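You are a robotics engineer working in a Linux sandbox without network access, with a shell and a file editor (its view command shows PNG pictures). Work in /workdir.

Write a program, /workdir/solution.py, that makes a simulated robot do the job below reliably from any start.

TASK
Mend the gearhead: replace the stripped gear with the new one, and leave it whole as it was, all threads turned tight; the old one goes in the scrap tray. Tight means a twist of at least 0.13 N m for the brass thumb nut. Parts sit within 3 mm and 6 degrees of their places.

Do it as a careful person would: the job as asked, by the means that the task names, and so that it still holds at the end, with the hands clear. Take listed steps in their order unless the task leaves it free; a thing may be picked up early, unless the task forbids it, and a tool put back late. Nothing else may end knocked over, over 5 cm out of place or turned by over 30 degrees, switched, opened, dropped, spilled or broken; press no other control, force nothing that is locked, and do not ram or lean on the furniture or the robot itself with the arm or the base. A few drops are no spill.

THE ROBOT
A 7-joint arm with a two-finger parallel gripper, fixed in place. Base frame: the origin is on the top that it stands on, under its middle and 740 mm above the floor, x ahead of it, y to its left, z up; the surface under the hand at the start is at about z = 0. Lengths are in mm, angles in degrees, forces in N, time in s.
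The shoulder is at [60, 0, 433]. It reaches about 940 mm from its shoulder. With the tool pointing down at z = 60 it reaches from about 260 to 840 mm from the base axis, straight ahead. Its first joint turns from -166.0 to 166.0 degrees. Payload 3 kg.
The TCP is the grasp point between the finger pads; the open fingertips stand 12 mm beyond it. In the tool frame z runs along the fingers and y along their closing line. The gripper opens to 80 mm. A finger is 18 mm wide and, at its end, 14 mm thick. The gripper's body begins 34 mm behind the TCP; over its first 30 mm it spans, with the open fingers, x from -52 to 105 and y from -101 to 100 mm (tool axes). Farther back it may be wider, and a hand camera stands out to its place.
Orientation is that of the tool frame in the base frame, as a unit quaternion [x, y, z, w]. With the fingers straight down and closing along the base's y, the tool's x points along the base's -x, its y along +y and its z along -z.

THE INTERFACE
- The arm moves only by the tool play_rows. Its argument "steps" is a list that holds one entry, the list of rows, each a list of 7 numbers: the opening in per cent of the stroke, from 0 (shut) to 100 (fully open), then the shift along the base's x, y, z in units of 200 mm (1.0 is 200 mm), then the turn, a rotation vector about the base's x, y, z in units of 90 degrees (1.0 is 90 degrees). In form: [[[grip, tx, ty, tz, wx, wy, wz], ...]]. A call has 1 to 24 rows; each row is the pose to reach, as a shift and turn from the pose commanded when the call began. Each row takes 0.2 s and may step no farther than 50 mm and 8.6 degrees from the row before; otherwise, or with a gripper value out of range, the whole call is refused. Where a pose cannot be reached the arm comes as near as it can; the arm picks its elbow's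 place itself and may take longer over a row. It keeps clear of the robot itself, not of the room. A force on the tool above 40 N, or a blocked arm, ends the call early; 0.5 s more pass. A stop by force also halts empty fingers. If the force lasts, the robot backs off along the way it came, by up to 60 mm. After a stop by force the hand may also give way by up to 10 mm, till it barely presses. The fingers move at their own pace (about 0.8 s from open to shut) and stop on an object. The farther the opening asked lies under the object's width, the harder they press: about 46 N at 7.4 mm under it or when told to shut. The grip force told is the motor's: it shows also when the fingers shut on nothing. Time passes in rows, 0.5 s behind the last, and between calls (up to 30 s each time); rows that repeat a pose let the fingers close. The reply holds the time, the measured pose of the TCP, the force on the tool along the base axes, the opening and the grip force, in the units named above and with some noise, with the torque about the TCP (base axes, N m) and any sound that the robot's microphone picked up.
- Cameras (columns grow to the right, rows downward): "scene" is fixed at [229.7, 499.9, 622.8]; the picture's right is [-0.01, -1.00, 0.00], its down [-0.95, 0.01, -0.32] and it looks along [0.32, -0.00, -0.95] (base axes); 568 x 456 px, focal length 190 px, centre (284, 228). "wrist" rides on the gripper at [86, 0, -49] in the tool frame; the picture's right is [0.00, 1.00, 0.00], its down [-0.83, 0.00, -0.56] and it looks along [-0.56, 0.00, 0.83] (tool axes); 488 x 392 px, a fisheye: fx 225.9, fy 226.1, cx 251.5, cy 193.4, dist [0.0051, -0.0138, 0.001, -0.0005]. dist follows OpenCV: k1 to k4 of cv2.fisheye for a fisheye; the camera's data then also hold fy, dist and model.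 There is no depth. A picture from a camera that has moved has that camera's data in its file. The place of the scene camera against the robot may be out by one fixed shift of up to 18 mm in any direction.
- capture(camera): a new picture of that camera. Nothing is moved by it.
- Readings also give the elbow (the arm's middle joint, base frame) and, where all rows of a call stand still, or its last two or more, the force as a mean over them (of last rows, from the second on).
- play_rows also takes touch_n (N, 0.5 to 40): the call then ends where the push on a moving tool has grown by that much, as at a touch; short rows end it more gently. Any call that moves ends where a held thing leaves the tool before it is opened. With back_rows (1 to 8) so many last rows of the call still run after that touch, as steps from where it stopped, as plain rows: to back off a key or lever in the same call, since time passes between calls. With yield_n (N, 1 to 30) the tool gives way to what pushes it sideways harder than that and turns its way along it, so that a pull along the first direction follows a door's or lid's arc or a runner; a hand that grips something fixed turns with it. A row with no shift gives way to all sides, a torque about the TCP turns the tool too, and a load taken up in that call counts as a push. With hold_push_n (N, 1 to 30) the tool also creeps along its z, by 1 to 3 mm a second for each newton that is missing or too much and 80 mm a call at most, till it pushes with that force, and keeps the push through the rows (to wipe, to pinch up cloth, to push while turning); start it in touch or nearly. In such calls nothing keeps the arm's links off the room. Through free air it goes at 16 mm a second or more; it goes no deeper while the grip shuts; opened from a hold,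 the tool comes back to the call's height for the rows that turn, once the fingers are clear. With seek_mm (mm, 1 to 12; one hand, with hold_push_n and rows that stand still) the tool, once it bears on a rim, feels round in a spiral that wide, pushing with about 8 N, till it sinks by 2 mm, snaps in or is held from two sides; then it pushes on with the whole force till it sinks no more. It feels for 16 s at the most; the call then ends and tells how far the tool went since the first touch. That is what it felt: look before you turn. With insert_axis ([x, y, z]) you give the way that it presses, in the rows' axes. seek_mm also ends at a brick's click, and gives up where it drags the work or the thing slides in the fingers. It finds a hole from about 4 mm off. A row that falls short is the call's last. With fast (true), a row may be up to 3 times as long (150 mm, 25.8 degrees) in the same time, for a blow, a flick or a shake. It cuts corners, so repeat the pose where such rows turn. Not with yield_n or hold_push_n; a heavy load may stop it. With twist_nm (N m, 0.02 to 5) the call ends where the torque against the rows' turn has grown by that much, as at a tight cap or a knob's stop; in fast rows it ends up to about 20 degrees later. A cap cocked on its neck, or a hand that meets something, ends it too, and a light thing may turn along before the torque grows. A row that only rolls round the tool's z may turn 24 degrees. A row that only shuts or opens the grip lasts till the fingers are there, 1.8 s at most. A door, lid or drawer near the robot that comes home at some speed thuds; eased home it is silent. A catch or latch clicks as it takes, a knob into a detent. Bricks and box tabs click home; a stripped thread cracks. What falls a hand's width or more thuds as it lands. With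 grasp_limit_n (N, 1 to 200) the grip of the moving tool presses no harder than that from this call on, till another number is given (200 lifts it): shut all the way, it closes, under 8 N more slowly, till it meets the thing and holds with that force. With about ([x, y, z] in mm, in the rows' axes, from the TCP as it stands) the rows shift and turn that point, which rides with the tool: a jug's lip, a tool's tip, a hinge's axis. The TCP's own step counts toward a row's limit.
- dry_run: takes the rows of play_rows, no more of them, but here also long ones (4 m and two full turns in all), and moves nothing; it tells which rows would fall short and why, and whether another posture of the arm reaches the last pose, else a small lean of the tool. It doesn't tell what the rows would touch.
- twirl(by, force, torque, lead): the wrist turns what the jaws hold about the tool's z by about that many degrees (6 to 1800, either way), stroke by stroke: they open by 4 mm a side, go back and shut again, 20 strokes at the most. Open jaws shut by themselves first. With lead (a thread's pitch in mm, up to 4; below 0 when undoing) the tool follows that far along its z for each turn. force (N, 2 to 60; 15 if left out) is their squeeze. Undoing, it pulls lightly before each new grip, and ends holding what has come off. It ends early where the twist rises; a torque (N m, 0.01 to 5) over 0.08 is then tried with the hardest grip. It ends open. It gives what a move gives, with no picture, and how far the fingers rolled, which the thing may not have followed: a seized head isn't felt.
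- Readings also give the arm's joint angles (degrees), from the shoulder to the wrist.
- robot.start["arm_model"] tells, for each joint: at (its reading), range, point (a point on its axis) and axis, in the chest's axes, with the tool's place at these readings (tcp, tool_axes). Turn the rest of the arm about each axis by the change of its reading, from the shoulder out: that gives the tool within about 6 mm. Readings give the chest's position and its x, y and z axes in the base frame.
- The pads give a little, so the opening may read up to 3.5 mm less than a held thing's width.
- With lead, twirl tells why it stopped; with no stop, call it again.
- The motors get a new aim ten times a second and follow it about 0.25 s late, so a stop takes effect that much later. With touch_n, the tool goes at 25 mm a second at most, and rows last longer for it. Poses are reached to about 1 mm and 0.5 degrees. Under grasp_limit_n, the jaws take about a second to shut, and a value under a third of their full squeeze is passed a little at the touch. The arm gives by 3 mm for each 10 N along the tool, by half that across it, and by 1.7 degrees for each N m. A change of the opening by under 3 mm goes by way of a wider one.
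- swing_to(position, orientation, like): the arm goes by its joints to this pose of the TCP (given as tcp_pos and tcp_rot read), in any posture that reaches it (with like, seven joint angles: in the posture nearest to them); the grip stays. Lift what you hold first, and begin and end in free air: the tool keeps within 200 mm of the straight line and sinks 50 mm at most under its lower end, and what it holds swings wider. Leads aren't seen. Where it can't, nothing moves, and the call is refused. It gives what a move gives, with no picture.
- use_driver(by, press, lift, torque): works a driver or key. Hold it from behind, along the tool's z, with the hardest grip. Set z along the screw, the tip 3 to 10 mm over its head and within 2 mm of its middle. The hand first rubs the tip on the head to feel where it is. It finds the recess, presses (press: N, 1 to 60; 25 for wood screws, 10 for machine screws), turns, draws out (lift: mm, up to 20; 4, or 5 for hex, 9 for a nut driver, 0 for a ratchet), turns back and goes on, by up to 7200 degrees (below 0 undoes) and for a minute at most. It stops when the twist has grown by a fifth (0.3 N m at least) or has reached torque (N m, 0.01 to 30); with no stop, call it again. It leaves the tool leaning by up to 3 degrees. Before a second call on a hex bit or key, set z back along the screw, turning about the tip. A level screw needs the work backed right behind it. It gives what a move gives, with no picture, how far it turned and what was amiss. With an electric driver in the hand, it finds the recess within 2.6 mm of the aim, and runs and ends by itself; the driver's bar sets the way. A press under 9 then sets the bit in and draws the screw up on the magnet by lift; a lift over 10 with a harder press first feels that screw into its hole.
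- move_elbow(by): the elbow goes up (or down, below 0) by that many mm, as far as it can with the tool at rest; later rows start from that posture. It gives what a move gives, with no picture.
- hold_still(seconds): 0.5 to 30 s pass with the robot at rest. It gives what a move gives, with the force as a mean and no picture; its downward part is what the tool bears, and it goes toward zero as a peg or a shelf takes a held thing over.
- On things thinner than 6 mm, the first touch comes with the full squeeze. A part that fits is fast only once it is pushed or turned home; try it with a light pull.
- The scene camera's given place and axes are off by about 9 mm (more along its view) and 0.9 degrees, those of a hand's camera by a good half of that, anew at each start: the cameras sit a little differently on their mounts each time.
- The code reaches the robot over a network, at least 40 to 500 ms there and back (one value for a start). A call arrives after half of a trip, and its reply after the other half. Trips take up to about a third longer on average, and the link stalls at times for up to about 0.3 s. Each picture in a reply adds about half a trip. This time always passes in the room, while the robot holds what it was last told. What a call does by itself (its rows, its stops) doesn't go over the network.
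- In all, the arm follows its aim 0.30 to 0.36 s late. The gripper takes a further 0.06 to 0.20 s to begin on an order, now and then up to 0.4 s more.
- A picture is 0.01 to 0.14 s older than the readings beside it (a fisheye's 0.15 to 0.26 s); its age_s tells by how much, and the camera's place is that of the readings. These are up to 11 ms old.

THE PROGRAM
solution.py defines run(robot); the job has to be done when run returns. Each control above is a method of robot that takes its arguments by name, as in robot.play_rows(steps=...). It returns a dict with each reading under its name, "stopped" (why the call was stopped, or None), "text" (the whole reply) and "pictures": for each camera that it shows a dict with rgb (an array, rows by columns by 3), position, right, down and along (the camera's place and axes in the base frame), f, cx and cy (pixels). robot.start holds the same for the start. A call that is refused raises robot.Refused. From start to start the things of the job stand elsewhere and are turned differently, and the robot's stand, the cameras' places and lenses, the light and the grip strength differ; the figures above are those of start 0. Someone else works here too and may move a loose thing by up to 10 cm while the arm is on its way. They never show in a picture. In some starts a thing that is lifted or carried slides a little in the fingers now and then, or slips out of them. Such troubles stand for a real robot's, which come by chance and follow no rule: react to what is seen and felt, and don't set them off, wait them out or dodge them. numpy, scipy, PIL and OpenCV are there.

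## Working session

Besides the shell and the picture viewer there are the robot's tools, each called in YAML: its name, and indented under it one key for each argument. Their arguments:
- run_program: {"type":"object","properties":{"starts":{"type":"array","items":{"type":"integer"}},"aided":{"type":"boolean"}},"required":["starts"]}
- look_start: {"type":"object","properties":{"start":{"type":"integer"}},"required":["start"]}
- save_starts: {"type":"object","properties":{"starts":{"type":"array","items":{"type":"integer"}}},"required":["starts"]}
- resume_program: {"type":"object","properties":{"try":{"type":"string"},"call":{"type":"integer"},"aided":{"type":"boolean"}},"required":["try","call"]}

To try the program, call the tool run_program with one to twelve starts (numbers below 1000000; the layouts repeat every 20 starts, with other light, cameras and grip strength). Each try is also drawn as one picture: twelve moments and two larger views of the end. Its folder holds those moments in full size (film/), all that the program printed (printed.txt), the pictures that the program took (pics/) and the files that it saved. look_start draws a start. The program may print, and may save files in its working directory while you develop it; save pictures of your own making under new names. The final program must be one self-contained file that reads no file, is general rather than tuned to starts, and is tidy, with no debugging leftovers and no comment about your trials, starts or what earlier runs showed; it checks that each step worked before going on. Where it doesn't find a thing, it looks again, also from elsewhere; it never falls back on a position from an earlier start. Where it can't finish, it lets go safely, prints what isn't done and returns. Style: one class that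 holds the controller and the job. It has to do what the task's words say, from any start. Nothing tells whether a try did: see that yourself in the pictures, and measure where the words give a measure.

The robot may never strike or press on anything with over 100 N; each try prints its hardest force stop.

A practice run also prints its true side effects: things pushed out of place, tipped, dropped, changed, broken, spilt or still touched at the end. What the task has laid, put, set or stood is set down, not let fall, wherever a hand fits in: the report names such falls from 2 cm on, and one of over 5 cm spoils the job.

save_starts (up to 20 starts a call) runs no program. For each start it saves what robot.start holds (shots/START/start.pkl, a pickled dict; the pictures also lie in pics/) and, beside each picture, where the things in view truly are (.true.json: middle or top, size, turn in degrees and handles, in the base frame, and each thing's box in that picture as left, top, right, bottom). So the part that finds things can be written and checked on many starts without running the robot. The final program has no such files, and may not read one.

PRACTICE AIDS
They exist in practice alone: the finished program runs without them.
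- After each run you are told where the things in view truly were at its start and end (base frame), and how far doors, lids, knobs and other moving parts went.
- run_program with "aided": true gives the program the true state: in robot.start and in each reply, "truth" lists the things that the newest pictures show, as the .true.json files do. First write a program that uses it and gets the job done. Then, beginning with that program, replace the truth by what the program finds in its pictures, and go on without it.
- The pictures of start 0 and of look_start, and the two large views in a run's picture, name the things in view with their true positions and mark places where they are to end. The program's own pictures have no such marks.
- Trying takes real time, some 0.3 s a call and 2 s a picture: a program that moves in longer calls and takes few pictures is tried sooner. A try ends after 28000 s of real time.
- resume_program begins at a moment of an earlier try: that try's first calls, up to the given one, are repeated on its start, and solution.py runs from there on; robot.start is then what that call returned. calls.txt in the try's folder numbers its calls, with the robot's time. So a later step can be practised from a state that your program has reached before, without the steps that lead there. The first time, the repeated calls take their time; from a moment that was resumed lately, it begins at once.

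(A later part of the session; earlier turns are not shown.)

```bash
cd /workdir && wc -l src/* dev/shim.py && cat src/p1_geometry.py src/p2_things.py
```

```text
  126 src/p1_geometry.py
  126 src/p2_things.py
  288 src/p3_vision.py
  886 src/p4_job.py
   45 dev/shim.py
 1471 total
"""Mend a gearhead: take off the thumb nuts and the cover, swap the stripped gear, close it up again.

Lengths are in mm, angles in degrees. A pose is a 4x4 matrix. A solid is a convex body, given as rows
(n, d) with n.p + d <= 0 inside. The gearhead's frame lies on the table under the middle of the case,
with x along its long side; a loose part's frame lies in the middle of its underside.
"""
import cv2
import numpy as np
from numpy.linalg import inv, norm
from scipy.optimize import least_squares
from scipy.spatial.transform import Rotation


# ---------------------------------------------------------------- geometry

def frame(origin=(0, 0, 0), turn=(0, 0, 0)):
    """The pose with this origin and this rotation vector."""
    pose = np.eye(4)
    pose[:3, :3] = Rotation.from_rotvec(np.array(turn, float), degrees=True).as_matrix()
    pose[:3, 3] = origin
    return pose


def level(x=0.0, y=0.0, z=0.0, yaw=0.0):
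    return frame((x, y, z), (0, 0, yaw))


def lean(angle):
    return frame(turn=(0, angle, 0))


def turn_of(pose):
    return Rotation.from_matrix(pose[:3, :3]).as_rotvec(degrees=True)


def shifted(pose, by):
    pose = pose.copy()
    pose[:3, 3] += by
    return pose


def raised(pose, by):
    return shifted(pose, (0, 0, by))


def apply(pose, points):
    return np.asarray(points, float) @ pose[:3, :3].T + pose[:3, 3]


def heading(vector):
    return np.degrees(np.arctan2(vector[1], vector[0]))


def tilt_of(pose):
    return np.degrees(np.arccos(np.clip(pose[2, 2], -1, 1)))


def wrap(angle):
    return (angle + 180) % 360 - 180


def steps_between(start, end, step=45.0, turn=8.0):
    """Poses on the straight way from one pose to another, no farther apart than this; the first is left out."""
    shift, rotation = end[:3, 3] - start[:3, 3], turn_of(end @ inv(start))
    count = int(max(norm(shift) / step, norm(rotation) / turn)) + 1
    return [frame(start[:3, 3] + shift * share, rotation * share) @ frame(turn=turn_of(start))
            for share in np.arange(1, count + 1) / count]


def box(x0, x1, y0, y1, z0, z1):
    return np.array([[-1, 0, 0, x0], [1, 0, 0, -x1], [0, -1, 0, y0],
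                     [0, 1, 0, -y1], [0, 0, -1, z0], [0, 0, 1, -z1]], float)


def drum(radius, z0, z1, x=0.0, y=0.0):
    around = ring(1, 0, 24)
    sides = np.c_[around, -radius - around @ (x, y, 0)]
    return np.vstack([sides, [0, 0, -1, z0], [0, 0, 1, -z1]])


def placed(pose, solids):
    back = inv(pose)
    return [solid @ back for solid in solids]


def clearance(points, solids):
    """A lower bound of the distance from any of the points to any of the solids."""
    return min((points @ solid[:, :3].T + solid[:, 3]).max(axis=-1).min() for solid in solids)


def hidden(points, eye, solids):
    """Which of the points have one of the solids between them and the eye."""
    mask = np.zeros(points.shape[:-1], bool)
    for solid in solids:
        near = points @ solid[:, :3].T + solid[:, 3]
        rate = solid[:, :3] @ eye + solid[:, 3] - near
        cross = -near / np.where(np.abs(rate) < 1e-9, 1e-9, rate)
        enter = np.where(rate <= -1e-9, cross, 0).max(axis=-1).clip(min=0)
        leave = np.where(rate > -1e-9, cross, 1).min(axis=-1).clip(max=1)
        mask |= enter < leave
    return mask


def ring(radius, z, count=16, x=0.0, y=0.0):
    angle = np.arange(count) * 2 * np.pi / count
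    return np.c_[x + radius * np.cos(angle), y + radius * np.sin(angle), np.full(count, float(z))]


def lattice(xs, ys, zs):
    return np.stack(np.meshgrid(xs, ys, zs, indexing="ij"), axis=-1).reshape(-1, 3).astype(float)


def line(start, end, count):
    """Points on a line, each with its tangent."""
    start, span = np.array(start, float), np.subtract(end, start)
    return np.c_[start + np.outer((np.arange(count) + 0.5) / count, span), np.tile(span / norm(span), (count, 1))]


def loop(corners, count):
    return np.vstack([line(corners[i - 1], corners[i], count) for i in range(len(corners))])


def rectangle(x0, x1, y0, y1, z, count):
    return loop([(x0, y0, z), (x1, y0, z), (x1, y1, z), (x0, y1, z)], count)


# ---------------------------------------------------------------- the things of the job
#
# marks:  what a thing looks like from afar: rows (cue, points on it, points beside it, low, high); the cue's
#         mean on it less that beside it counts for nothing at low and fully at high.
# edges:  its sharp edges, for measuring its pose.
# drums:  the cylinders (radius, bottom, top) of a round part.

DOWN = np.diag([1.0, -1.0, -1.0, 1.0])
NONE = np.zeros((0, 3))
STUDS = ((-56.0, 27.0), (56.0, -27.0))
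SHAFT_X, PIN_X = 23.0, -13.5
RIM_Z, GEAR_SEAT_Z, NUT_SEAT_Z, STUD_TOP_Z, SHAFT_TOP_Z, PIN_TOP_Z = 106.0, 98.0, 141.0, 153.0, 176.0, 132.5

COVER = {
    "name": "cover",
    "marks": [("bright", lattice(range(-38, 0, 6), range(-20, 6, 6), [35]),
               rectangle(-50, 9, -32, 17, 35, 6)[:, :3], 0.0, 0.4),
              ("brass", ring(8, 48, 8, SHAFT_X), ring(24, 35, 8, SHAFT_X), -0.05, 0.5),
              ("bright", rectangle(-80, 80, -50, 50, 35, 6)[:, :3], rectangle(-63, 63, -33, 33, 35, 6)[:, :3],
               -0.4, 0.15)],
    "edges": np.vstack([rectangle(-70, 70, -40, 40, 35, 24), rectangle(-42, 2, -24, 8, 35, 12)]),
    "bumps": [drum(17, 35.5, 48, SHAFT_X)] + [drum(11, 35.5, 59, x, y) for x, y in STUDS],
    "solids": [box(-70, 70, -40, 40, 0, 35), drum(16, 35, 48, SHAFT_X)],
    "points": np.vstack([rectangle(-70, 70, -40, 40, z, 9)[:, :3] for z in (0, 35)]
                        + [lattice(range(-70, 71, 14), range(-40, 41, 10), [0])]),
    "handle": level(SHAFT_X, 0, 49), "width": 32.0, "squeeze": 200, "room": 100,
}
CLOSED_GEARHEAD = {
    "marks": [(cue, on + (0, 0, RIM_Z), off + (0, 0, RIM_Z), low, high) for cue, on, off, low, high in COVER["marks"]]
    + [("brass", ring(6, 161, 8, x, y), ring(22, 161, 8, x, y), 0.0, 0.6) for x, y in STUDS]
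    + [("grey", rectangle(-95, 95, -62, 62, 141, 6)[:, :3], NONE, 0.3, 0.7)],
}
STAND = [box(-101, 101, -61, 61, 0, 8), box(-80, 80, -50, 50, 0, 107), drum(7, 0, SHAFT_TOP_Z, SHAFT_X),
         drum(28, 0, 122, SHAFT_X), drum(24, 0, 133, PIN_X)] + [drum(4, 0, STUD_TOP_Z, x, y) for x, y in STUDS]
TRAY = {
    "name": "tray",
    "marks": [("red", rectangle(-65, 65, -55, 55, 38, 6)[:, :3], rectangle(-86, 86, -76, 76, 38, 6)[:, :3], 0.2, 1.0),
              ("red", lattice((-40, 0, 40), (-30, 0, 30), [20]), NONE, 0.2, 0.5)],
    "solids": [box(-76, 76, -66, -58, 0, 42), box(-76, 76, 58, 66, 0, 42),
               box(-76, -68, -66, 66, 0, 42), box(68, 76, -66, 66, 0, 42)],
    "inside": [box(-72, 72, -62, 62, 0, 42)],
}


def on_leaflet(xs, zs):
    """Points in the plane of the leaflet's slanting front."""
    return np.array([(x, -97 + 0.573 * z, z) for x in xs for z in zs], float)


LEAFLET = {
    "marks": [("paper", on_leaflet(range(-195, 196, 26), [9]), on_leaflet(range(-195, 196, 26), [-12]), 0.1, 0.9),
              ("paper", on_leaflet(range(-195, 196, 26), [120]), NONE, 0.1, 0.6)]
    + [("paper", on_leaflet([side * 200], (9, 45, 80, 120)), on_leaflet([side * 226], (9, 45, 80, 120)), -0.1, 0.9)
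       for side in (-1, 1)],
    "edges": loop([(-210, -96, 2), (210, -96, 2), (210, 54, 264), (-210, 54, 264)], 24),
    "bumps": [],
    "solids": [np.array([[-1, 0, 0, -211], [1, 0, 0, -211], [0, 0, 1, -266], [0, -0.868, 0.497, -85.0],
                         [0, 0.988, 0.157, -96.0]])],
}

BORE = 3.0


def round_part(name, drums, hue, rests, squeeze):
    """A part with a bore, widest in its second drum. rests: the tilts at which it can lie on the table."""
    radius, bottom, top = drums[1]
    middle = (bottom + top) / 2
    return {"name": name, "drums": drums, "hue": hue, "rests": rests, "widest": drums[1], "size": np.hypot(radius, 9),
            "marks": [(hue, ring(0.75 * radius, middle, 12), ring(1.2 * radius + 5, middle), 0.0, 1.0)],
            "solids": [drum(*each) for each in drums],
            "points": np.vstack([ring(radius, z) for radius, *ends in drums for z in ends]),
            "handle": level(z=drums[-1][2] + 1), "width": 2 * drums[-1][0], "squeeze": squeeze, "room": radius + 40}


GEAR_DRUMS = ((9.3, 0.0, 12.0), (22.2, 12.0, 22.0), (9.0, 22.0, 34.0))
NEW_GEAR = round_part("new gear", GEAR_DRUMS, "cream", (0, 42, 90, 139, 180), 30)
OLD_GEAR = round_part("stripped gear", GEAR_DRUMS, "brass", (0, 42, 90, 139, 180), 30)
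NUT = round_part("thumb nut", ((7.5, 0.0, 10.0), (9.8, 10.0, 24.0)), "brass", (0, 78, 90, 180), 200)


# ---------------------------------------------------------------- how the work is done

SAFE_Z, HOVER, TRAY_FLOOR = 330.0, 32.0, 4.0
LEANS = np.arange(-20, 51, 5)
PITCH, THREAD = 1.0, 6.9
STROKE, ROLL_OFF, ROLL_ON = 239.0, 70.0, -169.0
NUT_GRIP_Z, NUT_OPENING, NUT_SQUEEZE = 166.5, 27.0, 12.0
SNUG, TIGHT = 0.1, 0.24


# ---------------------------------------------------------------- the hand, in the tool's frame

CAMERA_AT = (86.0, 0.0, -49.0)
WRIST_BACK, WRIST_OFFSET = 207.0, 88.0
WRIST_REACH = (218.0, 690.0)
WRIST_ROLL = (-185.0, 95.0)
TWISTED = 28.0
HAND_BODY = np.vstack([
    lattice(np.linspace(-20, 20, 5), np.linspace(-102, 102, 18), [-34]),
    lattice((-52, -36, 32), np.linspace(-102, 102, 14), (-47, -72, -100)),
    lattice((-20, 0, 20), (-102, 102), (-47, -72, -100)),
    lattice(np.linspace(70, 108, 4), (-20, -7, 7, 20), (-36, -58, -80)),
    lattice((40, 55), (-8, 8), (-70, -100)),
    ring(88, -110, 24), ring(88, -150, 24), ring(55, -200), ring(55, -270)])


def finger_points(opening):
    return np.vstack([lattice((-9.5, 0, 9.5), np.outer((-1, 1), opening / 2 + np.array([0, thick / 2, thick])).ravel(),
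                              [z]) for z, thick in ((12, 14), (0, 15), (-11, 18), (-22, 24), (-33, 29))])


def finger_solids(opening):
    return [box(-11, 11, opening / 2 - 0.5, opening / 2 + 30, -60, 13),
            box(-11, 11, -opening / 2 - 30, 0.5 - opening / 2, -60, 13)]


def pointing_down(position, yaw):
    """The tool's pose with the fingers straight down and the camera's side heading this way."""
    return level(*position, yaw) @ DOWN


def yaw_and_lean(tool):
    """Splits the tool's orientation into a yaw and the rotation vector that then leans it."""
    axis = np.cross((0, 0, -1), tool[:3, 2])
    swing = axis / (norm(axis) + 1e-9) * np.degrees(np.arctan2(norm(axis), -tool[2, 2]))
    return heading((frame(turn=-swing) @ tool)[:, 0]), swing
```

```bash
cd /workdir && cat src/p3_vision.py
```

```text
# ---------------------------------------------------------------- pictures

def camera_pose(view, mount=None):
    """The camera's pose, corrected for the way it sits on its mount."""
    mount = view["mount"] if mount is None else mount
    return view["given"] @ frame(mount[:3], mount[3:])


def project(view, points, camera=None):
    """Where points lie in the picture."""
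    camera = camera_pose(view) if camera is None else camera
    local = (points - camera[:3, 3]) @ camera[:3, :3]
    if view.get("model") == "fisheye":
        radius = np.hypot(local[..., 0], local[..., 1]) + 1e-9
        angle = np.arctan2(radius, local[..., 2])
        scale = angle * np.polyval([*view["dist"][::-1], 1], np.minimum(angle, 1.5) ** 2) / radius
    else:
        scale = 1 / np.maximum(local[..., 2], 1e-3)
    return local[..., :2] * scale[..., None] * (view["f"], view.get("fy", view["f"])) + (view["cx"], view["cy"])


def pick(image, pixels):
    pixels = np.clip(pixels, -9, 9999).astype(np.float32)
    return cv2.remap(image, pixels.reshape(len(pixels), -1, 2), None, cv2.INTER_LINEAR).reshape(pixels.shape[:-1])


def make_view(picture, mount, tint=None, around=(0, 0, 800)):
    """A picture with its cues: brightness and colours, all taken against those of the table."""
    view = dict(picture, mount=mount, given=np.eye(4), blockers=[], fingers=[])
    left, _, right = np.linalg.svd(np.array([picture["right"], picture["down"], picture["along"]], float).T)
    view["given"][:3, :3], view["given"][:3, 3] = left @ right, picture["position"]
    rgb = np.asarray(picture["rgb"], np.float32)
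    view["linear"] = (rgb / 255) ** 2.2
    lit = cv2.blur(rgb.max(axis=2), (3, 3)) > 9
    view["inside"] = cv2.erode(cv2.morphologyEx(lit.astype(np.float32), cv2.MORPH_CLOSE, np.ones((25, 25))),
                               np.ones((7, 7)), borderValue=0)
    view["open"] = view["inside"].copy()
    if view.get("model") == "fisheye":
        view["open"][int(view["cy"] + 0.27 * view["f"]):] = 0
    red, green, blue = np.log(cv2.GaussianBlur(rgb, (0, 0), 0.7) + 4).transpose(2, 0, 1)
    colours = (red + green) / 2 - blue, red - green
    ground = project(view, ground_grid(around[:2], around[2], 8))
    ground = ground[pick(view["open"], ground) > 0.9].round().astype(int)[:, ::-1].T
    samples = np.stack([image[tuple(ground)] for image in (green, *colours)], axis=1)
    if tint is None:
        grey = samples[(np.abs(samples[:, 1:]) < (0.25, 0.15)).all(axis=1) & (samples[:, 0] > np.log(60)), 1:]
        modes = grey[::len(grey) // 100 + 1] if len(grey) else np.zeros((1, 2))
        tint = max(modes, key=lambda mode: (norm(grey - mode, axis=1) < 0.02).sum())
    table = samples[norm(samples[:, 1:] - tint, axis=1) < 0.025, 0]
    bright = green - np.float32(np.median(table if len(table) > 20 else green))
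    yellow, red = colours[0] - np.float32(tint[0]), colours[1] - np.float32(tint[1])
    view.update(tint=tint, bright=bright, red=red.clip(0, 1),
                brass=ramp(yellow, 0.09, 0.26) * ramp(red, 0.6, 0.4) * ramp(red, -0.08, -0.02),
                grey=ramp(np.hypot(yellow, red), 0.12, 0.06) * ramp(bright, 0.35, 0.2),
                cream=ramp(yellow + red / 2, 0.015, 0.1) * ramp(yellow, 0.3, 0.2) * ramp(red, -0.03, 0.0),
                bare=(ramp(np.hypot(yellow, red), 0.06, 0.035) * ramp(np.abs(bright), 0.5, 0.35)
                      * ramp(cv2.morphologyEx(bright, cv2.MORPH_GRADIENT, np.ones((3, 3))), 0.11, 0.06)),
                paper=ramp(bright, 0.0, 0.2) * ramp(yellow, 0.015, 0.045) * ramp(yellow, 0.3, 0.2))
    return view


def ramp(value, low, high):
    return np.clip((value - low) / (high - low), 0, 1)


def ground_grid(centre, reach, step):
    offsets = np.arange(-reach, reach + step / 2, step)
    return np.stack(np.meshgrid(centre[0] + offsets, centre[1] + offsets, [0.0]), axis=-1)[:, :, 0]


def layer(views, cue, points):
    """The cue's mean at these points over the views that show them, and the number of those views."""
    total = count = 0
    for view in views:
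        pixels = project(view, points)
        shown = (pick(view["open"], pixels) > 0.9) & ~hidden(points, camera_pose(view)[:3, 3], view["blockers"])
        total, count = total + pick(view[cue], pixels) * shown, count + shown
    return (total / np.maximum(count, 1)).astype(np.float32), count


def search(views, marks, centre, reach, step, yaws=(0,), most=1):
    """The best matches of the marks round a centre, as (score, level pose), the best first."""
    margin = int(max(norm(np.vstack(mark[1:3])[:, :2], axis=1).max() for mark in marks) / step) + 2
    grid = ground_grid(centre, (int(reach / step) + margin) * step, step)
    size = len(grid) - 2 * margin
    layers = {}

    def mean(cue, points):
        total = np.zeros((size, size), np.float32)
        for x, y, z in points:
            if (cue, z) not in layers:
                layers[cue, z] = layer(views, cue, grid + (0, 0, z))[0]
            column, row = margin + round(x / step), margin + round(y / step)
            total += layers[cue, z][row:row + size, column:column + size]
        return total / max(len(points), 1)

    best, best_yaw = np.zeros((size, size), np.float32), np.zeros((size, size))
    for yaw in yaws:
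        score, turn = 1, level(yaw=yaw)
        for cue, on, off, low, high in marks:
            contrast = (mean(cue, apply(turn, on)) - mean(cue, apply(turn, off)) - low) / (high - low)
            score = score * np.tanh(1.5 * contrast.clip(min=0))
        best_yaw[score > best] = yaw
        best = np.maximum(best, score)
    grid, matches = grid[margin:-margin, margin:-margin], []
    for _ in range(most):
        at = np.unravel_index(best.argmax(), best.shape)
        matches.append((float(best[at]), level(*grid[at], best_yaw[at])))
        best[norm(grid - grid[at], axis=-1) < margin * step] = 0
    return matches


def visible_edges(view, thing, pose):
    """The thing's edges, in its own frame, that this view should show."""
    eye, points = camera_pose(view)[:3, 3], apply(pose, thing["edges"][:, :3])
    blocked = hidden(points, eye, view["blockers"] + view["fingers"] + placed(pose, thing["bumps"]))
    return thing["edges"][~blocked & (pick(view["inside"], project(view, points)) > 0.9)]


def nearest_edges(view, edges, pose, reach):
    """For each edge point: the picture's edge found across it within reach pixels, its normal, its distance."""
    pixels = project(view, apply(pose, edges[:, :3]))
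    along = project(view, apply(pose, edges[:, :3] + 0.1 * edges[:, 3:])) - pixels
    along /= norm(along, axis=1, keepdims=True) + 1e-12
    across = along[:, ::-1] * (-1, 1)
    steps = np.arange(-reach - 1, reach + 1.01, 0.25)
    probes = pixels[:, None] + steps[:, None] * across[:, None]
    profile = sum(np.stack([pick(channel, probes + side * along[:, None]) for channel in cv2.split(view["linear"])],
                           axis=-1) for side in (-1, 0, 1)) / 3
    slope, steps = norm(profile[:, 8:] - profile[:, :-8], axis=2), steps[4:-4]
    peaks = np.zeros(slope.shape, bool)
    peaks[:, 1:-1] = (slope[:, 1:-1] >= slope[:, 2:]) & (slope[:, 1:-1] > slope[:, :-2])
    contrast = slope / (norm(profile[:, 4:-4], axis=2) + 0.01)
    merit = peaks * (contrast > 0.1) * np.sqrt(slope) * np.exp(-0.5 * (steps / reach) ** 2)
    chosen = merit.argmax(axis=1)
    weights = (slope - 0.8 * slope[np.arange(len(slope)), chosen][:, None]).clip(min=0)
    weights *= np.abs(steps - steps[chosen][:, None]) < 1.3
    offset = (weights @ steps) / (weights.sum(axis=1) + 1e-12)
    offset[merit.max(axis=1) <= 0] = np.inf
    return pixels + offset.clip(-99, 99)[:, None] * across, across, offset


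def fit(views, thing, pose, free, reaches=(4, 2, 2), calibrate=False, seen_at=None):
    """Moves a pose along the free ones of its six axes till the thing's edges lie on those of the pictures.

    Gives the share of the edges that do so, and the pose. To calibrate, the hand camera's mount is moved too;
    seen_at then holds the pose that each view by itself suggests.
    """
    mount, count = views[0]["mount"], len(free)
    weights = np.r_[np.full(count, 0.03), (0.05, 0.05, 0.05, 0.4, 0.4, 0.4) if calibrate else []]

    def moved(values):
        step = np.zeros(6)
        step[list(free)] = values[:count]
        return pose @ frame(step[:3], step[3:]), values[count:] if calibrate else None

    def misfit(values):
        trial, trial_mount = moved(values)
        return np.concatenate([((project(view, apply(trial, points), camera_pose(view, trial_mount)) - pixels)
                                * across).sum(axis=1) for view, points, pixels, across in pairs] + [weights * values])

    for reach in (*reaches, None):
        pairs, offsets = [], [np.array([np.inf])]
        for view, seen in zip(views, seen_at or [pose] * len(views)):
            edges = visible_edges(view, thing, seen)
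            if len(edges):
                pixels, across, offset = nearest_edges(view, edges, seen, reach or 2)
                found = np.isfinite(offset)
                pairs.append((view, edges[found, :3], pixels[found], across[found]))
                offsets.append(offset)
        if reach is None or not pairs:
            return float(np.exp(-0.5 * (np.concatenate(offsets) / 0.7) ** 2).mean()), pose
        start = np.r_[np.zeros(count), mount if calibrate else []]
        pose, new_mount = moved(least_squares(misfit, start + 1e-3, loss="soft_l1" if seen_at else "cauchy",
                                              f_scale=reach / 6, max_nfev=30 if seen_at else 12, x_scale="jac").x)
        seen_at = None
        if calibrate:
            mount[:] = new_mount


def resting(part, middle, floor, tilt, azimuth=0.0):
    """The pose of a round part that lies on a floor at this tilt, its widest drum's middle over a given place."""
    pose = level(yaw=azimuth) @ lean(tilt)
    lowest = apply(pose, part["points"])[:, 2].min()
    return shifted(pose, np.r_[middle[:2] - middle_of(part, pose)[:2], floor - lowest])


def middle_of(part, pose):
    return apply(pose, (0, 0, np.mean(part["widest"][1:])))


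def patch(view, part, middle, spare):
    """The lines of sight round a place, with the part's hue and the brightness that the picture has on them."""
    camera = camera_pose(view)
    eye = camera[:3, 3]
    sight = (middle - eye) / norm(middle - eye)
    right = np.cross(camera[:3, 1], sight)
    right /= norm(right)
    offsets = np.linspace(-1, 1, 64) * (part["size"] + spare)
    points = lattice(offsets, offsets, [0])
    points = middle + points[norm(points, axis=1) <= offsets[-1]] @ np.array([right, np.cross(sight, right), sight])
    pixels = project(view, points, camera)
    shown = ((pick(view["inside"], pixels) > 0.9) & ~hidden(points - 2 * part["size"] * sight, eye, view["blockers"])
             & ~hidden(points + 0.1 * (points - eye), eye, view["fingers"]))
    return eye, (points - eye)[shown], pick(view[part["hue"]], pixels)[shown], pick(view["bright"], pixels)[shown]


def faces(part, pose, eye, rays):
    """Which face of a round part each ray meets: 0 none, 1 the bore, then an end and a side for each drum."""
    (ex, ey, ez), (dx, dy, dz) = apply(inv(pose), eye), (rays @ pose[:3, :3] + 1e-9).T
    flat, dot = dx * dx + dy * dy, ex * dx + ey * dy
    nearest, face = np.full(len(rays), np.inf), np.zeros(len(rays), int)
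    for index, (radius, bottom, top) in enumerate(part["drums"]):
        half = np.sqrt((dot * dot - flat * (ex * ex + ey * ey - radius ** 2)).clip(min=0))
        ends = (bottom - ez) / dz, (top - ez) / dz
        end, side = np.minimum(*ends), (-dot - half) / flat
        enter = np.maximum(end, side)
        hit = (enter < np.minimum(np.maximum(*ends), (half - dot) / flat)) & (enter < nearest)
        bore = np.hypot(ex + enter * dx, ey + enter * dy) < BORE
        nearest[hit], face[hit] = enter[hit], np.where(bore, 1, 2 + 2 * index + (side > end))[hit]
    return face


def likeness(patches, part, pose):
    """How much of the patches' hue and shading a round part at this pose accounts for, from 0 to 1."""
    total = 0.0
    for eye, rays, hue, bright in patches:
        face = faces(part, pose, eye, rays)
        if 0 < np.count_nonzero(face) < len(face):
            outline = (face > 0) - np.mean(face > 0)
            total += 2 * max(outline @ hue, 0) ** 2 / (outline @ outline * (hue.var() + 0.002) * len(hue))
            shade = np.bincount(face, bright - bright.mean()) ** 2 / np.maximum(np.bincount(face), 1)
            total += shade.sum() / ((bright.var() + 0.001) * len(bright))
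    return total / (3 * len(patches))


def climb(merit, values, steps, halvings):
    """Pattern search. Gives the greatest merit found and its values."""
    values, steps = np.array(values, float), np.diag(np.array(steps, float))
    best = merit(values)
    for _ in range(halvings + 1):
        for _ in range(12):
            before = best
            for step in (*steps, *-steps):
                trial = merit(values + step)
                if trial > best:
                    best, values = trial, values + step
            if best == before:
                break
        steps = steps / 2
    return best, values


def track(views, part, pose, axes=(0, 1)):
    """Shifts a round part along these base axes to where it is seen. Gives its likeness and pose there."""
    patches, axes = [patch(view, part, middle_of(part, pose), 7) for view in views], np.eye(3)[list(axes)]
    score, shift = climb(lambda by: likeness(patches, part, shifted(pose, by @ axes)), [0] * len(axes),
                         [2] * len(axes), 4)
    return score, shifted(pose, shift @ axes)


def measure_part(views, part, middle, floor):
    """Tries each way in which a round part can lie near this place. Gives the best one's likeness and pose."""
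    def merit(values):
        x, y, tilt, azimuth = values
        return likeness(patches, part, resting(part, np.array([x, y]), floor, tilt, azimuth))

    middle = np.r_[middle[:2], floor + np.mean(part["widest"][1:])]
    patches = [patch(view, part, middle, 14) for view in views]
    _, middle[:2] = climb(lambda place: merit((*place, 0, 0)), middle[:2], (4, 4), 1)
    patches = [patch(view, part, middle, 7) for view in views]
    results = []
    for tilt in part["rests"]:
        if tilt % 180 == 0:
            score, place = climb(lambda place: merit((*place, tilt, 0)), middle[:2], (2, 2), 3)
            results.append((score + 0.015 * (tilt == 0), (*place, tilt, 0)))
            continue
        rough = [climb(lambda place: merit((*place, tilt, azimuth)), middle[:2], (2, 2), 0) + (azimuth,)
                 for azimuth in range(0, 360, 30)]
        for _, place, azimuth in sorted(rough, key=lambda each: -each[0])[:2]:
            score, (x, y, azimuth) = climb(lambda values: merit((*values[:2], tilt, values[2])),
                                           (*place, azimuth), (1, 1, 10), 2)
            results.append((score, (x, y, tilt, azimuth)))
    score, (x, y, tilt, azimuth) = max(results)
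    DBG[:] = sorted([(round(a, 3), b[2]) for a, b in results])[::-1][:4]
    return score, resting(part, np.array([x, y]), floor, tilt, azimuth)
```

```bash
cd /workdir && sed -n 1,450p src/p4_job.py
```

```text
# ---------------------------------------------------------------- the controller and the job

class Mender:
    """Moves the arm, keeps track of the things and does the job. A step that fails raises RuntimeError."""

    def __init__(self, robot):
        self.robot = robot
        self.read(robot.start)
        self.opening = self.width
        self.arm = robot.start["arm_model"]
        self.shoulder = np.add(robot.start["chest position"], self.arm["point"][1])
        self.mount, self.tint = np.zeros(6), None
        self.head, self.survey_views, self.taken = None, [], []
        self.fixed = [drum(95, 0, 520, *self.shoulder[:2]), box(-115, 135, -100, 100, 0, 145)]
        self.cover, self.tray, self.leaflet = (dict(thing, pose=None) for thing in (COVER, TRAY, LEAFLET))
        self.old_gear, self.new_gear = dict(OLD_GEAR, pose=None), dict(NEW_GEAR, pose=None)
        self.nuts = [dict(NUT, pose=None, stud=stud) for stud in STUDS]
        self.things = [self.cover, self.tray, self.leaflet, self.old_gear, self.new_gear, *self.nuts]
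        self.held = self.hold = self.hold_seen = self.held_width = None
        self.sweep = []

    # ------------------------------------------------------------ moving

    def read(self, reply):
        self.tool = frame(reply["tcp_pos"], Rotation.from_quat(reply["tcp_rot"]).as_rotvec(degrees=True))
        self.width, self.joints = reply["width"], reply["joint angles"]
        self.force = np.array(reply.get("mean force", reply["ft_force"]))
        self.twist = reply["torque"][2]

    def rows(self, start, poses, openings):
        return [[float(np.clip(opening / 0.8, 0, 100)), *((pose[:3, 3] - start[:3, 3]) / 200).tolist(),
                 *(turn_of(pose @ inv(start)) / 90).tolist()] for pose, opening in zip(poses, openings)]

    def call(self, rows, **options):
        """Plays one call's rows. Gives the reason if it was stopped."""
        reply = self.robot.play_rows(steps=[rows], **options)
        self.read(reply)
        if self.held and self.width < self.held_width - 5:
            part, self.held = self.held, None
            part["pose"] = level(*self.tool[:2, 3])
            raise RuntimeError(f"the {part['name']} has left the fingers")
        return reply["stopped"]

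    def play(self, poses, **options):
        """Takes the tool through these poses. Gives the reason if it was stopped."""
        start = self.tool
        while poses:
            count = 1
            while count < min(len(poses), 24) and norm(turn_of(poses[count] @ inv(start))) < 170:
                count += 1
            batch, poses = poses[:count], poses[count:]
            stopped = self.call(self.rows(start, batch, [self.opening] * count), **options)
            if stopped:
                return stopped
            start = batch[-1]
            astray = norm(self.tool[:3, 3] - start[:3, 3]) > 15 or norm(turn_of(self.tool @ inv(start))) > 8
            if astray and "hold_push_n" not in options:
                raise RuntimeError("the arm fell short of a pose")
        return None

    def move(self, goal, step=45.0):
        """A straight move through free air."""
        if stopped := self.play(steps_between(self.tool, goal, step) + [goal]):
            raise RuntimeError(stopped)

    def settle(self, goal, within=1.0):
        """Takes out what is left between the tool's measured pose and a goal close by."""
        if norm(self.tool[:3, 3] - goal[:3, 3]) > within or norm(turn_of(goal @ inv(self.tool))) > within:
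            self.move(goal)

    def come_down(self, goal):
        """Reaches a pose from above in stages; each corrects the last while the joints' play stays on one side."""
        for height in (14, 6, 0):
            if self.tool[2, 3] > goal[2, 3] + height + 3 or not height:
                self.move(raised(goal, height), 20)

    def creep(self, goal, touch, step=4.0):
        """A slow straight move that ends at a touch. Tells whether it did."""
        return bool(self.play(steps_between(self.tool, goal, step), touch_n=touch))

    def set_fingers(self, opening, **options):
        self.opening = opening
        self.play([self.tool] * 3, **options)

    def wrist_of(self, tool):
        """The wrist's middle, seen from the shoulder."""
        behind = tool[:3, 3] - WRIST_BACK * tool[:3, 2] - self.shoulder
        outward = np.r_[behind[:2], 0] - (behind[:2] @ tool[:2, 2]) * tool[:3, 2]
        return behind - WRIST_OFFSET * outward / norm(outward)

    def roll_of(self, tool):
        """About what the last joint reads with the tool at this pose."""
        return wrap(heading(self.wrist_of(tool)) + 180 - yaw_and_lean(tool)[0] + 45) - 45

    def at_roll(self, position, roll):
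        return pointing_down(position, heading(position - self.shoulder) + 180 - roll)

    def obstacles(self, but=None):
        return self.fixed + [solid for thing in self.things if thing["pose"] is not None and thing is not but
                             and thing is not self.held for solid in placed(thing["pose"], thing["solids"])]

    def room(self, tool, obstacles, opening=None):
        """The clearance of the wrist, the hand and what it holds with the tool at this pose."""
        housing = self.shoulder + self.wrist_of(tool) + 65 * np.vstack([np.eye(3), -np.eye(3)])
        points = np.vstack([HAND_BODY, finger_points(opening or max(self.opening, self.width))])
        if self.held:
            points = np.vstack([points, apply(self.hold, self.held["points"])])
        return min(clearance(np.vstack([apply(tool, points), housing]), obstacles), apply(tool, HAND_BODY)[:, 2].min())

    def can_reach(self, tool):
        return (WRIST_REACH[0] < norm(self.wrist_of(tool)) < WRIST_REACH[1]
                and WRIST_ROLL[0] < self.roll_of(tool) < WRIST_ROLL[1])

    def within_reach(self, pose):
        """The pose, shifted toward or away from the arm's base as far as the arm's reach calls for."""
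        wrist = self.wrist_of(pose)
        low, high = np.sqrt((np.add(WRIST_REACH, (25, -12)) ** 2 - wrist[2] ** 2).clip(min=190 ** 2))
        out = norm(wrist[:2])
        return shifted(pose, np.r_[wrist[:2] / out * (np.clip(out, low, high) - out), 0])

    def climb_from(self, pose, height):
        """The poses from this one up to a height."""
        rise = height - pose[2, 3]
        return [pose] + [self.within_reach(each) for each in steps_between(pose, raised(pose, rise), 30) if rise > 0]

    def route(self, goal, height):
        """Up to a height, round the arm's base, and down to the goal: the poses of these three legs."""
        def polar(pose):
            offset, (yaw, swing) = pose[:3, 3] - self.shoulder, yaw_and_lean(pose)
            return np.r_[heading(offset), norm(offset[:2]), pose[2, 3], yaw, swing]

        up, down = self.climb_from(self.tool, height), self.climb_from(goal, height)[::-1]
        first, change = polar(up[-1]), polar(down[0]) - polar(up[-1])
        turn = change[0] + self.roll_of(up[-1]) - self.roll_of(down[0])
        change[3] = turn + wrap(change[3] - turn)
        length = norm([np.radians(change[0]) * (first[1] + max(change[1], 0)), *change[1:3]])
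        count = int(max(length / 42, (abs(change[3]) + norm(change[4:])) / 7.9)) + 1
        across = []
        for share in np.arange(1, count) / count:
            azimuth, radius, z, yaw, *swing = first + share * change
            position = np.r_[self.shoulder[:2] + radius * level(yaw=azimuth)[:2, 0], z]
            across.append(self.within_reach(frame(position, swing) @ pointing_down((0, 0, 0), yaw)))
        return up, [up[-1], *across, down[0]], down

    def follow(self, way):
        poses = [pose for start, end in zip(way, way[1:]) for pose in steps_between(start, end)]
        if stopped := self.play(poses + way[-1:] * 2):
            raise RuntimeError(stopped)

    def way_to(self, goal, target=None):
        """The lowest route that keeps clear of all things but the target."""
        obstacles, others = self.obstacles(), self.obstacles(but=target)
        here, there = self.room(self.tool, obstacles), self.room(goal, others)
        short = norm((goal - self.tool)[:3, 3]) < 100
        for height in (0, 90, 150, 200, 240, 280, 330, 380):
            up, across, down = self.route(goal, height)
            margin = np.clip(min(here, there) - 1, 6, 20) if short and not height else 20
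            closely = [pose for start, end in zip(across, across[1:]) for pose in steps_between(start, end, 15)]
            if (all(self.room(pose, obstacles) > margin for pose in closely)
                    and all(self.room(pose, obstacles) > min(here, 8) - 3 for pose in up)
                    and all(self.room(pose, others) > np.clip(there, 3, 8) - 3 for pose in down)):
                return up + across[1:], down[1:]
        raise RuntimeError("there is no clear way for the hand")

    def travel(self, goal, opening=None, target=None):
        self.untwist()
        if abs(self.joints[2]) > 2.5 * TWISTED:
            azimuth = heading(self.tool[:3, 3] - self.shoulder)
            upper_arm_upright = np.r_[self.shoulder[:2] + 510 * level(yaw=azimuth)[:2, 0], SAFE_Z]
            self.follow(sum(self.way_to(self.at_roll(upper_arm_upright, self.roll_of(self.tool))), []))
            self.read(self.robot.move_elbow(by=30))
            self.untwist()
        self.opening = self.opening if opening is None else opening
        over, down = self.way_to(goal, target)
        if len(down) > 2 and len(over) > 3:
            self.follow(over)
            self.untwist()
            over = [self.tool]
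        self.follow(over + down)

    def tool_at(self, joints):
        """Where the arm's model has the tool at these readings of the joints."""
        pose = np.eye(4)
        for reading, at, point, axis in zip(joints, self.arm["at"], self.arm["point"], self.arm["axis"]):
            pose = pose @ frame(point, np.multiply(axis, reading - at)) @ frame(np.negative(point))
        return pose @ frame(self.arm["tcp"])

    def untwist(self):
        """The upper arm twists as the hand moves about; this turns it back in steps, with the tool in its place."""
        def misfit(others):
            error = back @ self.tool_at(np.insert(others, 2, twist))
            return np.r_[error[:3, 3], 5 * turn_of(error)]

        goal = self.tool
        for _ in range(6):
            if abs(self.joints[2]) < TWISTED:
                return
            back, twist = inv(self.tool_at(self.joints)), self.joints[2] - np.sign(self.joints[2]) * TWISTED
            solution = least_squares(misfit, np.delete(self.joints, 2))
            like = np.insert(solution.x, 2, twist)
            sway = norm((back @ self.tool_at((like + self.joints) / 2))[:3, 3])
            if solution.cost > 1 or sway + 5 > self.room(self.tool, self.obstacles()):
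                LOG("untwist skipped", self.joints[2], solution.cost, sway)
                return
            before = self.joints
            try:
                self.read(self.robot.swing_to(position=goal[:3, 3].tolist(), like=like.tolist(),
                                              orientation=Rotation.from_matrix(goal[:3, :3]).as_quat().tolist()))
            except self.robot.Refused:
                LOG("untwist refused", self.joints)
                return
            LOG("untwist", before[2], like[2], self.joints[2], norm((self.tool - goal)[:3, 3]))

    def best_pose(self, poses, costs, but=None, opening=None, least=12.0):
        """Of the poses that the hand can take and come down to, the cheapest; tight ones cost more."""
        obstacles, best, best_cost = self.obstacles(but), None, np.inf
        for index in np.argsort(costs):
            pose = poses[index]
            if costs[index] >= best_cost:
                break
            if not self.can_reach(pose):
                continue
            room = self.room(pose, obstacles, opening)
            if room > least:
                way_out = self.climb_from(pose @ level(z=-HOVER), SAFE_Z)
                room = min([room] + [self.room(each, obstacles, opening) for each in way_out])
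            cost = costs[index] + 6 * max(30 - room, 0)
            if room > least and cost < best_cost:
                best, best_cost = pose, cost
        return best

    def effort(self, pose):
        return abs(self.roll_of(pose) - self.roll_of(self.tool)) / 4 + max(abs(self.roll_of(pose) + 45) - 110, 0)

    # ------------------------------------------------------------ seeing

    def look(self, around=None):
        picture = self.robot.capture(camera="wrist")["pictures"]["wrist"]
        view = make_view(picture, self.mount, self.tint, (*(self.tool[:2, 3] if around is None else around), 250))
        view["fingers"] = placed(self.tool, finger_solids(self.width))
        if self.held:
            view["load"] = placed(self.tool @ self.hold, self.held["solids"])
        return self.with_blockers(view)

    def with_blockers(self, view):
        view["blockers"] = []
        if self.head is not None:
            closed = self.cover["pose"] is not None and self.held is not self.cover and self.cover["pose"][2, 3] > 50
            view["blockers"] += placed(self.head, [box(-78, 78, -48, 48, 60, 100), box(-68, 68, -38, 38, 100, 139)
                                                   if closed else drum(7, 100, SHAFT_TOP_Z, SHAFT_X)])
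        if self.leaflet["pose"] is not None:
            view["blockers"] += placed(self.leaflet["pose"], [self.leaflet["solids"][0] - (0, 0, 0, 5)])
        return view

    def look_at(self, point, others=(), height=120.0):
        """A picture of a point from some way above it, and not from where the other views were taken."""
        poses, costs, obstacles = [], [], self.with_blockers({})["blockers"]
        for yaw in range(0, 360, 20):
            for ahead in (-55, -10, 35, 90):
                for extra in (0, 50, 110, 180):
                    pose = pointing_down(point + (0, 0, height + extra), yaw) @ level(x=ahead)
                    eye = apply(pose, CAMERA_AT)
                    apart = min([norm(eye - view["given"][:3, 3]) for view in others], default=np.inf)
                    if apart > 70 and not hidden(point + ring(26, 12, 8), eye, obstacles).any():
                        poses.append(pose)
                        costs.append(self.effort(pose) + extra / 2 + abs(ahead - (20 if others else -55)) / 4)
        pose = self.best_pose(poses, costs, least=20)
        if pose is None:
            raise RuntimeError("there is no place to look from")
        self.travel(pose)
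        return self.look(point[:2])

    def find_gearhead(self):
        def guesses(views, centre, reach):
            found = [match for view in views for match in
                     search([view], CLOSED_GEARHEAD["marks"], centre, reach, 4, range(0, 360, 8), 3)]
            return [pose for score, pose in sorted(found, key=lambda match: -match[0])
                    if score > 0.2 and 300 < norm((pose[:3, 3] - self.shoulder)[:2]) < 700][:2]

        def leads():
            pictures = self.robot.start["pictures"].values()
            yield from guesses([make_view(picture, np.zeros(6)) for picture in pictures], self.shoulder, 700)
            for azimuth in sorted(range(-100, 101, 40), key=lambda each: abs(each - heading(self.tool[:3, 3]))):
                position = np.r_[self.shoulder[:2] + 430 * level(yaw=azimuth)[:2, 0], 400]
                self.travel(self.at_roll(position, 0))
                yield from guesses([self.look()], position, 400)

        if not any(self.survey(guess) for guess in leads()):
            raise RuntimeError("the gearhead is not to be seen")

    def survey(self, guess):
        """Looks at the gearhead from all round: that gives its pose, the camera's mount and what stands about."""
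        def view_from(roll, ahead, aside, z):
            self.travel(self.at_roll(np.r_[guess[:2, 3], z], roll) @ level(ahead, aside))
            views.append(self.look(guess[:2, 3]))

        views, self.tint, self.mount[:] = [], None, 0
        view_from(50, 30, 0, SAFE_Z)
        score, guess = search(views, CLOSED_GEARHEAD["marks"], guess[:2, 3], 120, 3, range(0, 360, 5))[0]
        if score < 0.25:
            return False
        self.tint = views[0]["tint"]
        view_from(-55, 30, 70, SAFE_Z)
        view_from(-160, 30, -70, SAFE_Z)
        share, pose = self.calibrate(views, guess)
        LOG("calibrate", share, self.mount)
        if share < 0.7:
            return False
        self.head, self.cover["pose"] = raised(pose, -RIM_Z), pose
        self.fixed += placed(self.head, STAND)
        self.survey_views = [self.with_blockers(view) for view in views]
        self.find_leaflet()
        for roll, aside in ((-160, 40), (-55, -40), (50, 0)):
            view_from(roll, 0, aside, 230)
        self.cover["pose"] = fit(views, self.cover, pose, (0, 1, 5), (5, 3, 2, 2), calibrate=True)[1]
        self.head = raised(self.cover["pose"], -RIM_Z)
        self.find_leaflet()
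        for nut in self.nuts:
            nut["pose"] = self.head @ level(*nut["stud"], NUT_SEAT_Z)
        for thing, yaws in ((self.tray, range(0, 180, 6)), (self.new_gear, [0])):
            score, pose = search(self.survey_views, thing["marks"], self.head[:2, 3], 520, 4, yaws)[0]
            thing["pose"] = pose if score > 0.4 else None
        return True

    def calibrate(self, views, guess):
        """Fits the cover's pose and the camera's mount together. Gives the share of edges that fit, and the pose."""
        marks = CLOSED_GEARHEAD["marks"]
        guess = search(views, marks, guess[:2, 3], 30, 3, range(0, 360, 3))[0][1]
        yaws = heading(guess[:, 0]) + np.arange(-6, 7, 2)
        rough = [raised(search([view], marks, guess[:2, 3], 24, 2, yaws)[0][1], RIM_Z) for view in views]
        fine = [fit([view], self.cover, pose, (0, 1, 2, 5), (6, 4, 2))[1] for view, pose in zip(views, rough)]
        results = []
        for seen_at, reaches in ((fine, (3, 4, 3, 2)), (rough, (6, 5, 3, 2)), (None, (8, 5, 3, 2))):
            self.mount[:] = 0
            share, pose = fit(views, self.cover, raised(guess, RIM_Z), (0, 1, 5), reaches, True, seen_at)
            results.append((share, pose, self.mount.copy()))
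        share, pose, self.mount[:] = max(results, key=lambda result: result[0])
        return share, pose

    def find_leaflet(self):
        """The leaflet is the one tall thing near the gearhead."""
        self.leaflet["pose"] = None
        views = [self.with_blockers(view) for view in self.survey_views]
        score, pose = search(views, self.leaflet["marks"], self.head[:2, 3], 450, 7, range(0, 360, 4))[0]
        if score > 0.15:
            self.leaflet["pose"] = fit(views, self.leaflet, pose, (0, 1, 5), (6, 4, 2))[1]
        self.survey_views = [self.with_blockers(view) for view in views]

    def leads_to(self, thing):
        """Places where a loose thing may be: where it was last, then wherever it shows from farther away."""
        if thing["pose"] is not None:
            yield thing["pose"][:3, 3] * (1, 1, 0)
        centre = (self.head if thing["pose"] is None else thing["pose"])[:3, 3] * (1, 1, 0)
        middle = self.head[:3, 3]
        for point in (centre, centre, middle, middle, *apply(self.head, ring(260, 0, 6))):
            try:
                view = self.look_at(point, self.sweep[-2:], SAFE_Z)
            except RuntimeError:
                continue
            self.sweep.append(view)
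            for score, pose in self.matches([view], thing, point, 400, 3):
                if score > 0.4:
                    yield pose[:3, 3]

    def matches(self, views, thing, centre, reach, most):
        """Where a thing shows, but for the places that other things are known to have."""
        yaws = [0] if "drums" in thing else range(0, 360, 6)
        step = max(thing.get("size", 30) / 9, reach / 160)
        others = [other["pose"][:2, 3] for other in self.things
                  if "drums" in thing and other.get("hue") == thing["hue"] and other is not thing
                  and other["pose"] is not None]
        return [(score, pose) for score, pose in search(views, thing["marks"], centre, reach, step, yaws, most + 2)
                if all(norm(pose[:2, 3] - other) > 20 for other in others)][:most]

    def floor_at(self, point):
        tray = self.tray["pose"]
        inside = tray is not None and clearance(np.r_[point[:2], 9], placed(tray, self.tray["inside"])) < 0
        return TRAY_FLOOR if inside else 0.0

    def locate(self, thing):
        """Finds a loose thing and measures its pose from two sides."""
        self.sweep = []
        for point in self.leads_to(thing):
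            views = [self.look_at(point, height=120 if "drums" in thing else 170)]
            for score, pose in self.matches(views, thing, point, 130, 2):
                if score < 0.3:
                    break
                views[1:] = [self.look_at(pose[:3, 3], views[:1], 100 if "drums" in thing else 150)]
                if "drums" in thing:
                    score, pose = measure_part(views, thing, pose[:3, 3], self.floor_at(pose[:3, 3]))
                else:
                    score, pose = fit(views, thing, pose, range(6), (8, 5, 3, 2))
                LOG("locate", thing["name"], score, pose[:3, 3], tilt_of(pose), list(DBG))
                if score > 0.5:
                    thing["pose"] = pose
                    return
        raise RuntimeError(f"the {thing['name']} is not to be seen")

    def sighting(self, part, views):
        """Checks that a part is still where it was measured, and corrects its place."""
        if "drums" in part:
            score, pose = track(views, part, part["pose"])
        else:
            score, pose = fit(views, part, part["pose"], (0, 1, 5), (3, 2, 2))
        LOG("sighting", part["name"], score, pose[:3, 3], pose[:3, 3] - part["pose"][:3, 3])
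        if score < 0.35 or norm(pose[:3, 3] - part["pose"][:3, 3]) > 5:
            raise RuntimeError(f"the {part['name']} is not where it was")
        part["pose"] = pose

    def free_spots(self, part):
        """Places on bare table with room for a part and the hand, the handiest first."""
        grid = ground_grid(self.head[:2, 3], 400, 5)
        bare = (layer(self.survey_views, "bare", grid)[0] > 0.45).astype(np.uint8)
        room = 5 * cv2.distanceTransform(np.pad(bare, 1), cv2.DIST_L2, 5)[1:-1, 1:-1]
        spots = grid[::3, ::3][room[::3, ::3] > part["room"]]
        others = [(thing["pose"][:3, 3], thing.get("room", 100)) for thing in self.things
                  if thing["pose"] is not None and thing is not part and thing["pose"][2, 3] < 50]
        for centre, radius in others + self.taken:
            spots = spots[norm((spots - centre)[:, :2], axis=1) > max(radius, part["room"]) + 30]
        out, away = norm((spots - self.shoulder)[:, :2], axis=1), norm(spots - self.head[:3, 3], axis=1)
        cost = away + 4 * (410 - out).clip(min=0) + 3 * (out - 620).clip(min=0)
        front = apply(inv(self.head if self.leaflet["pose"] is None else self.leaflet["pose"]), spots)[:, 1]
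        cost += 2 * (front + 300).clip(min=0) * (self.leaflet["pose"] is not None)
        return spots[np.argsort(cost)]

    # ------------------------------------------------------------ taking and putting

    def grip(self, part, grasp, width, sight=True):
        """Comes up to a part along the fingers, looks once more, and closes on it."""
        self.travel(grasp @ level(z=-HOVER), width + 14, part)
        before = part["pose"]
        if sight:
            self.sighting(part, [self.look()])
        grasp = part["pose"] @ inv(before) @ grasp
        self.settle(grasp @ level(z=-HOVER))
        if self.creep(grasp, 8):
            raise RuntimeError(f"the fingers met something on their way to the {part['name']}")
        self.settle(grasp)
        self.take(part, width)

    def take(self, part, width):
        self.set_fingers(0, grasp_limit_n=part["squeeze"])
        if not width - 4.5 < self.width < width + 3:
            self.set_fingers(width + 14)
            raise RuntimeError(f"the fingers did not close on the {part['name']}")
        self.held, self.held_width, self.hold = part, self.width, inv(self.tool) @ part["pose"]
        handle = part["handle"] if "drums" not in part else level(z=np.mean(part["widest"][1:]))
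        self.hold[1, 3] -= (self.hold @ handle)[1, 3]
```

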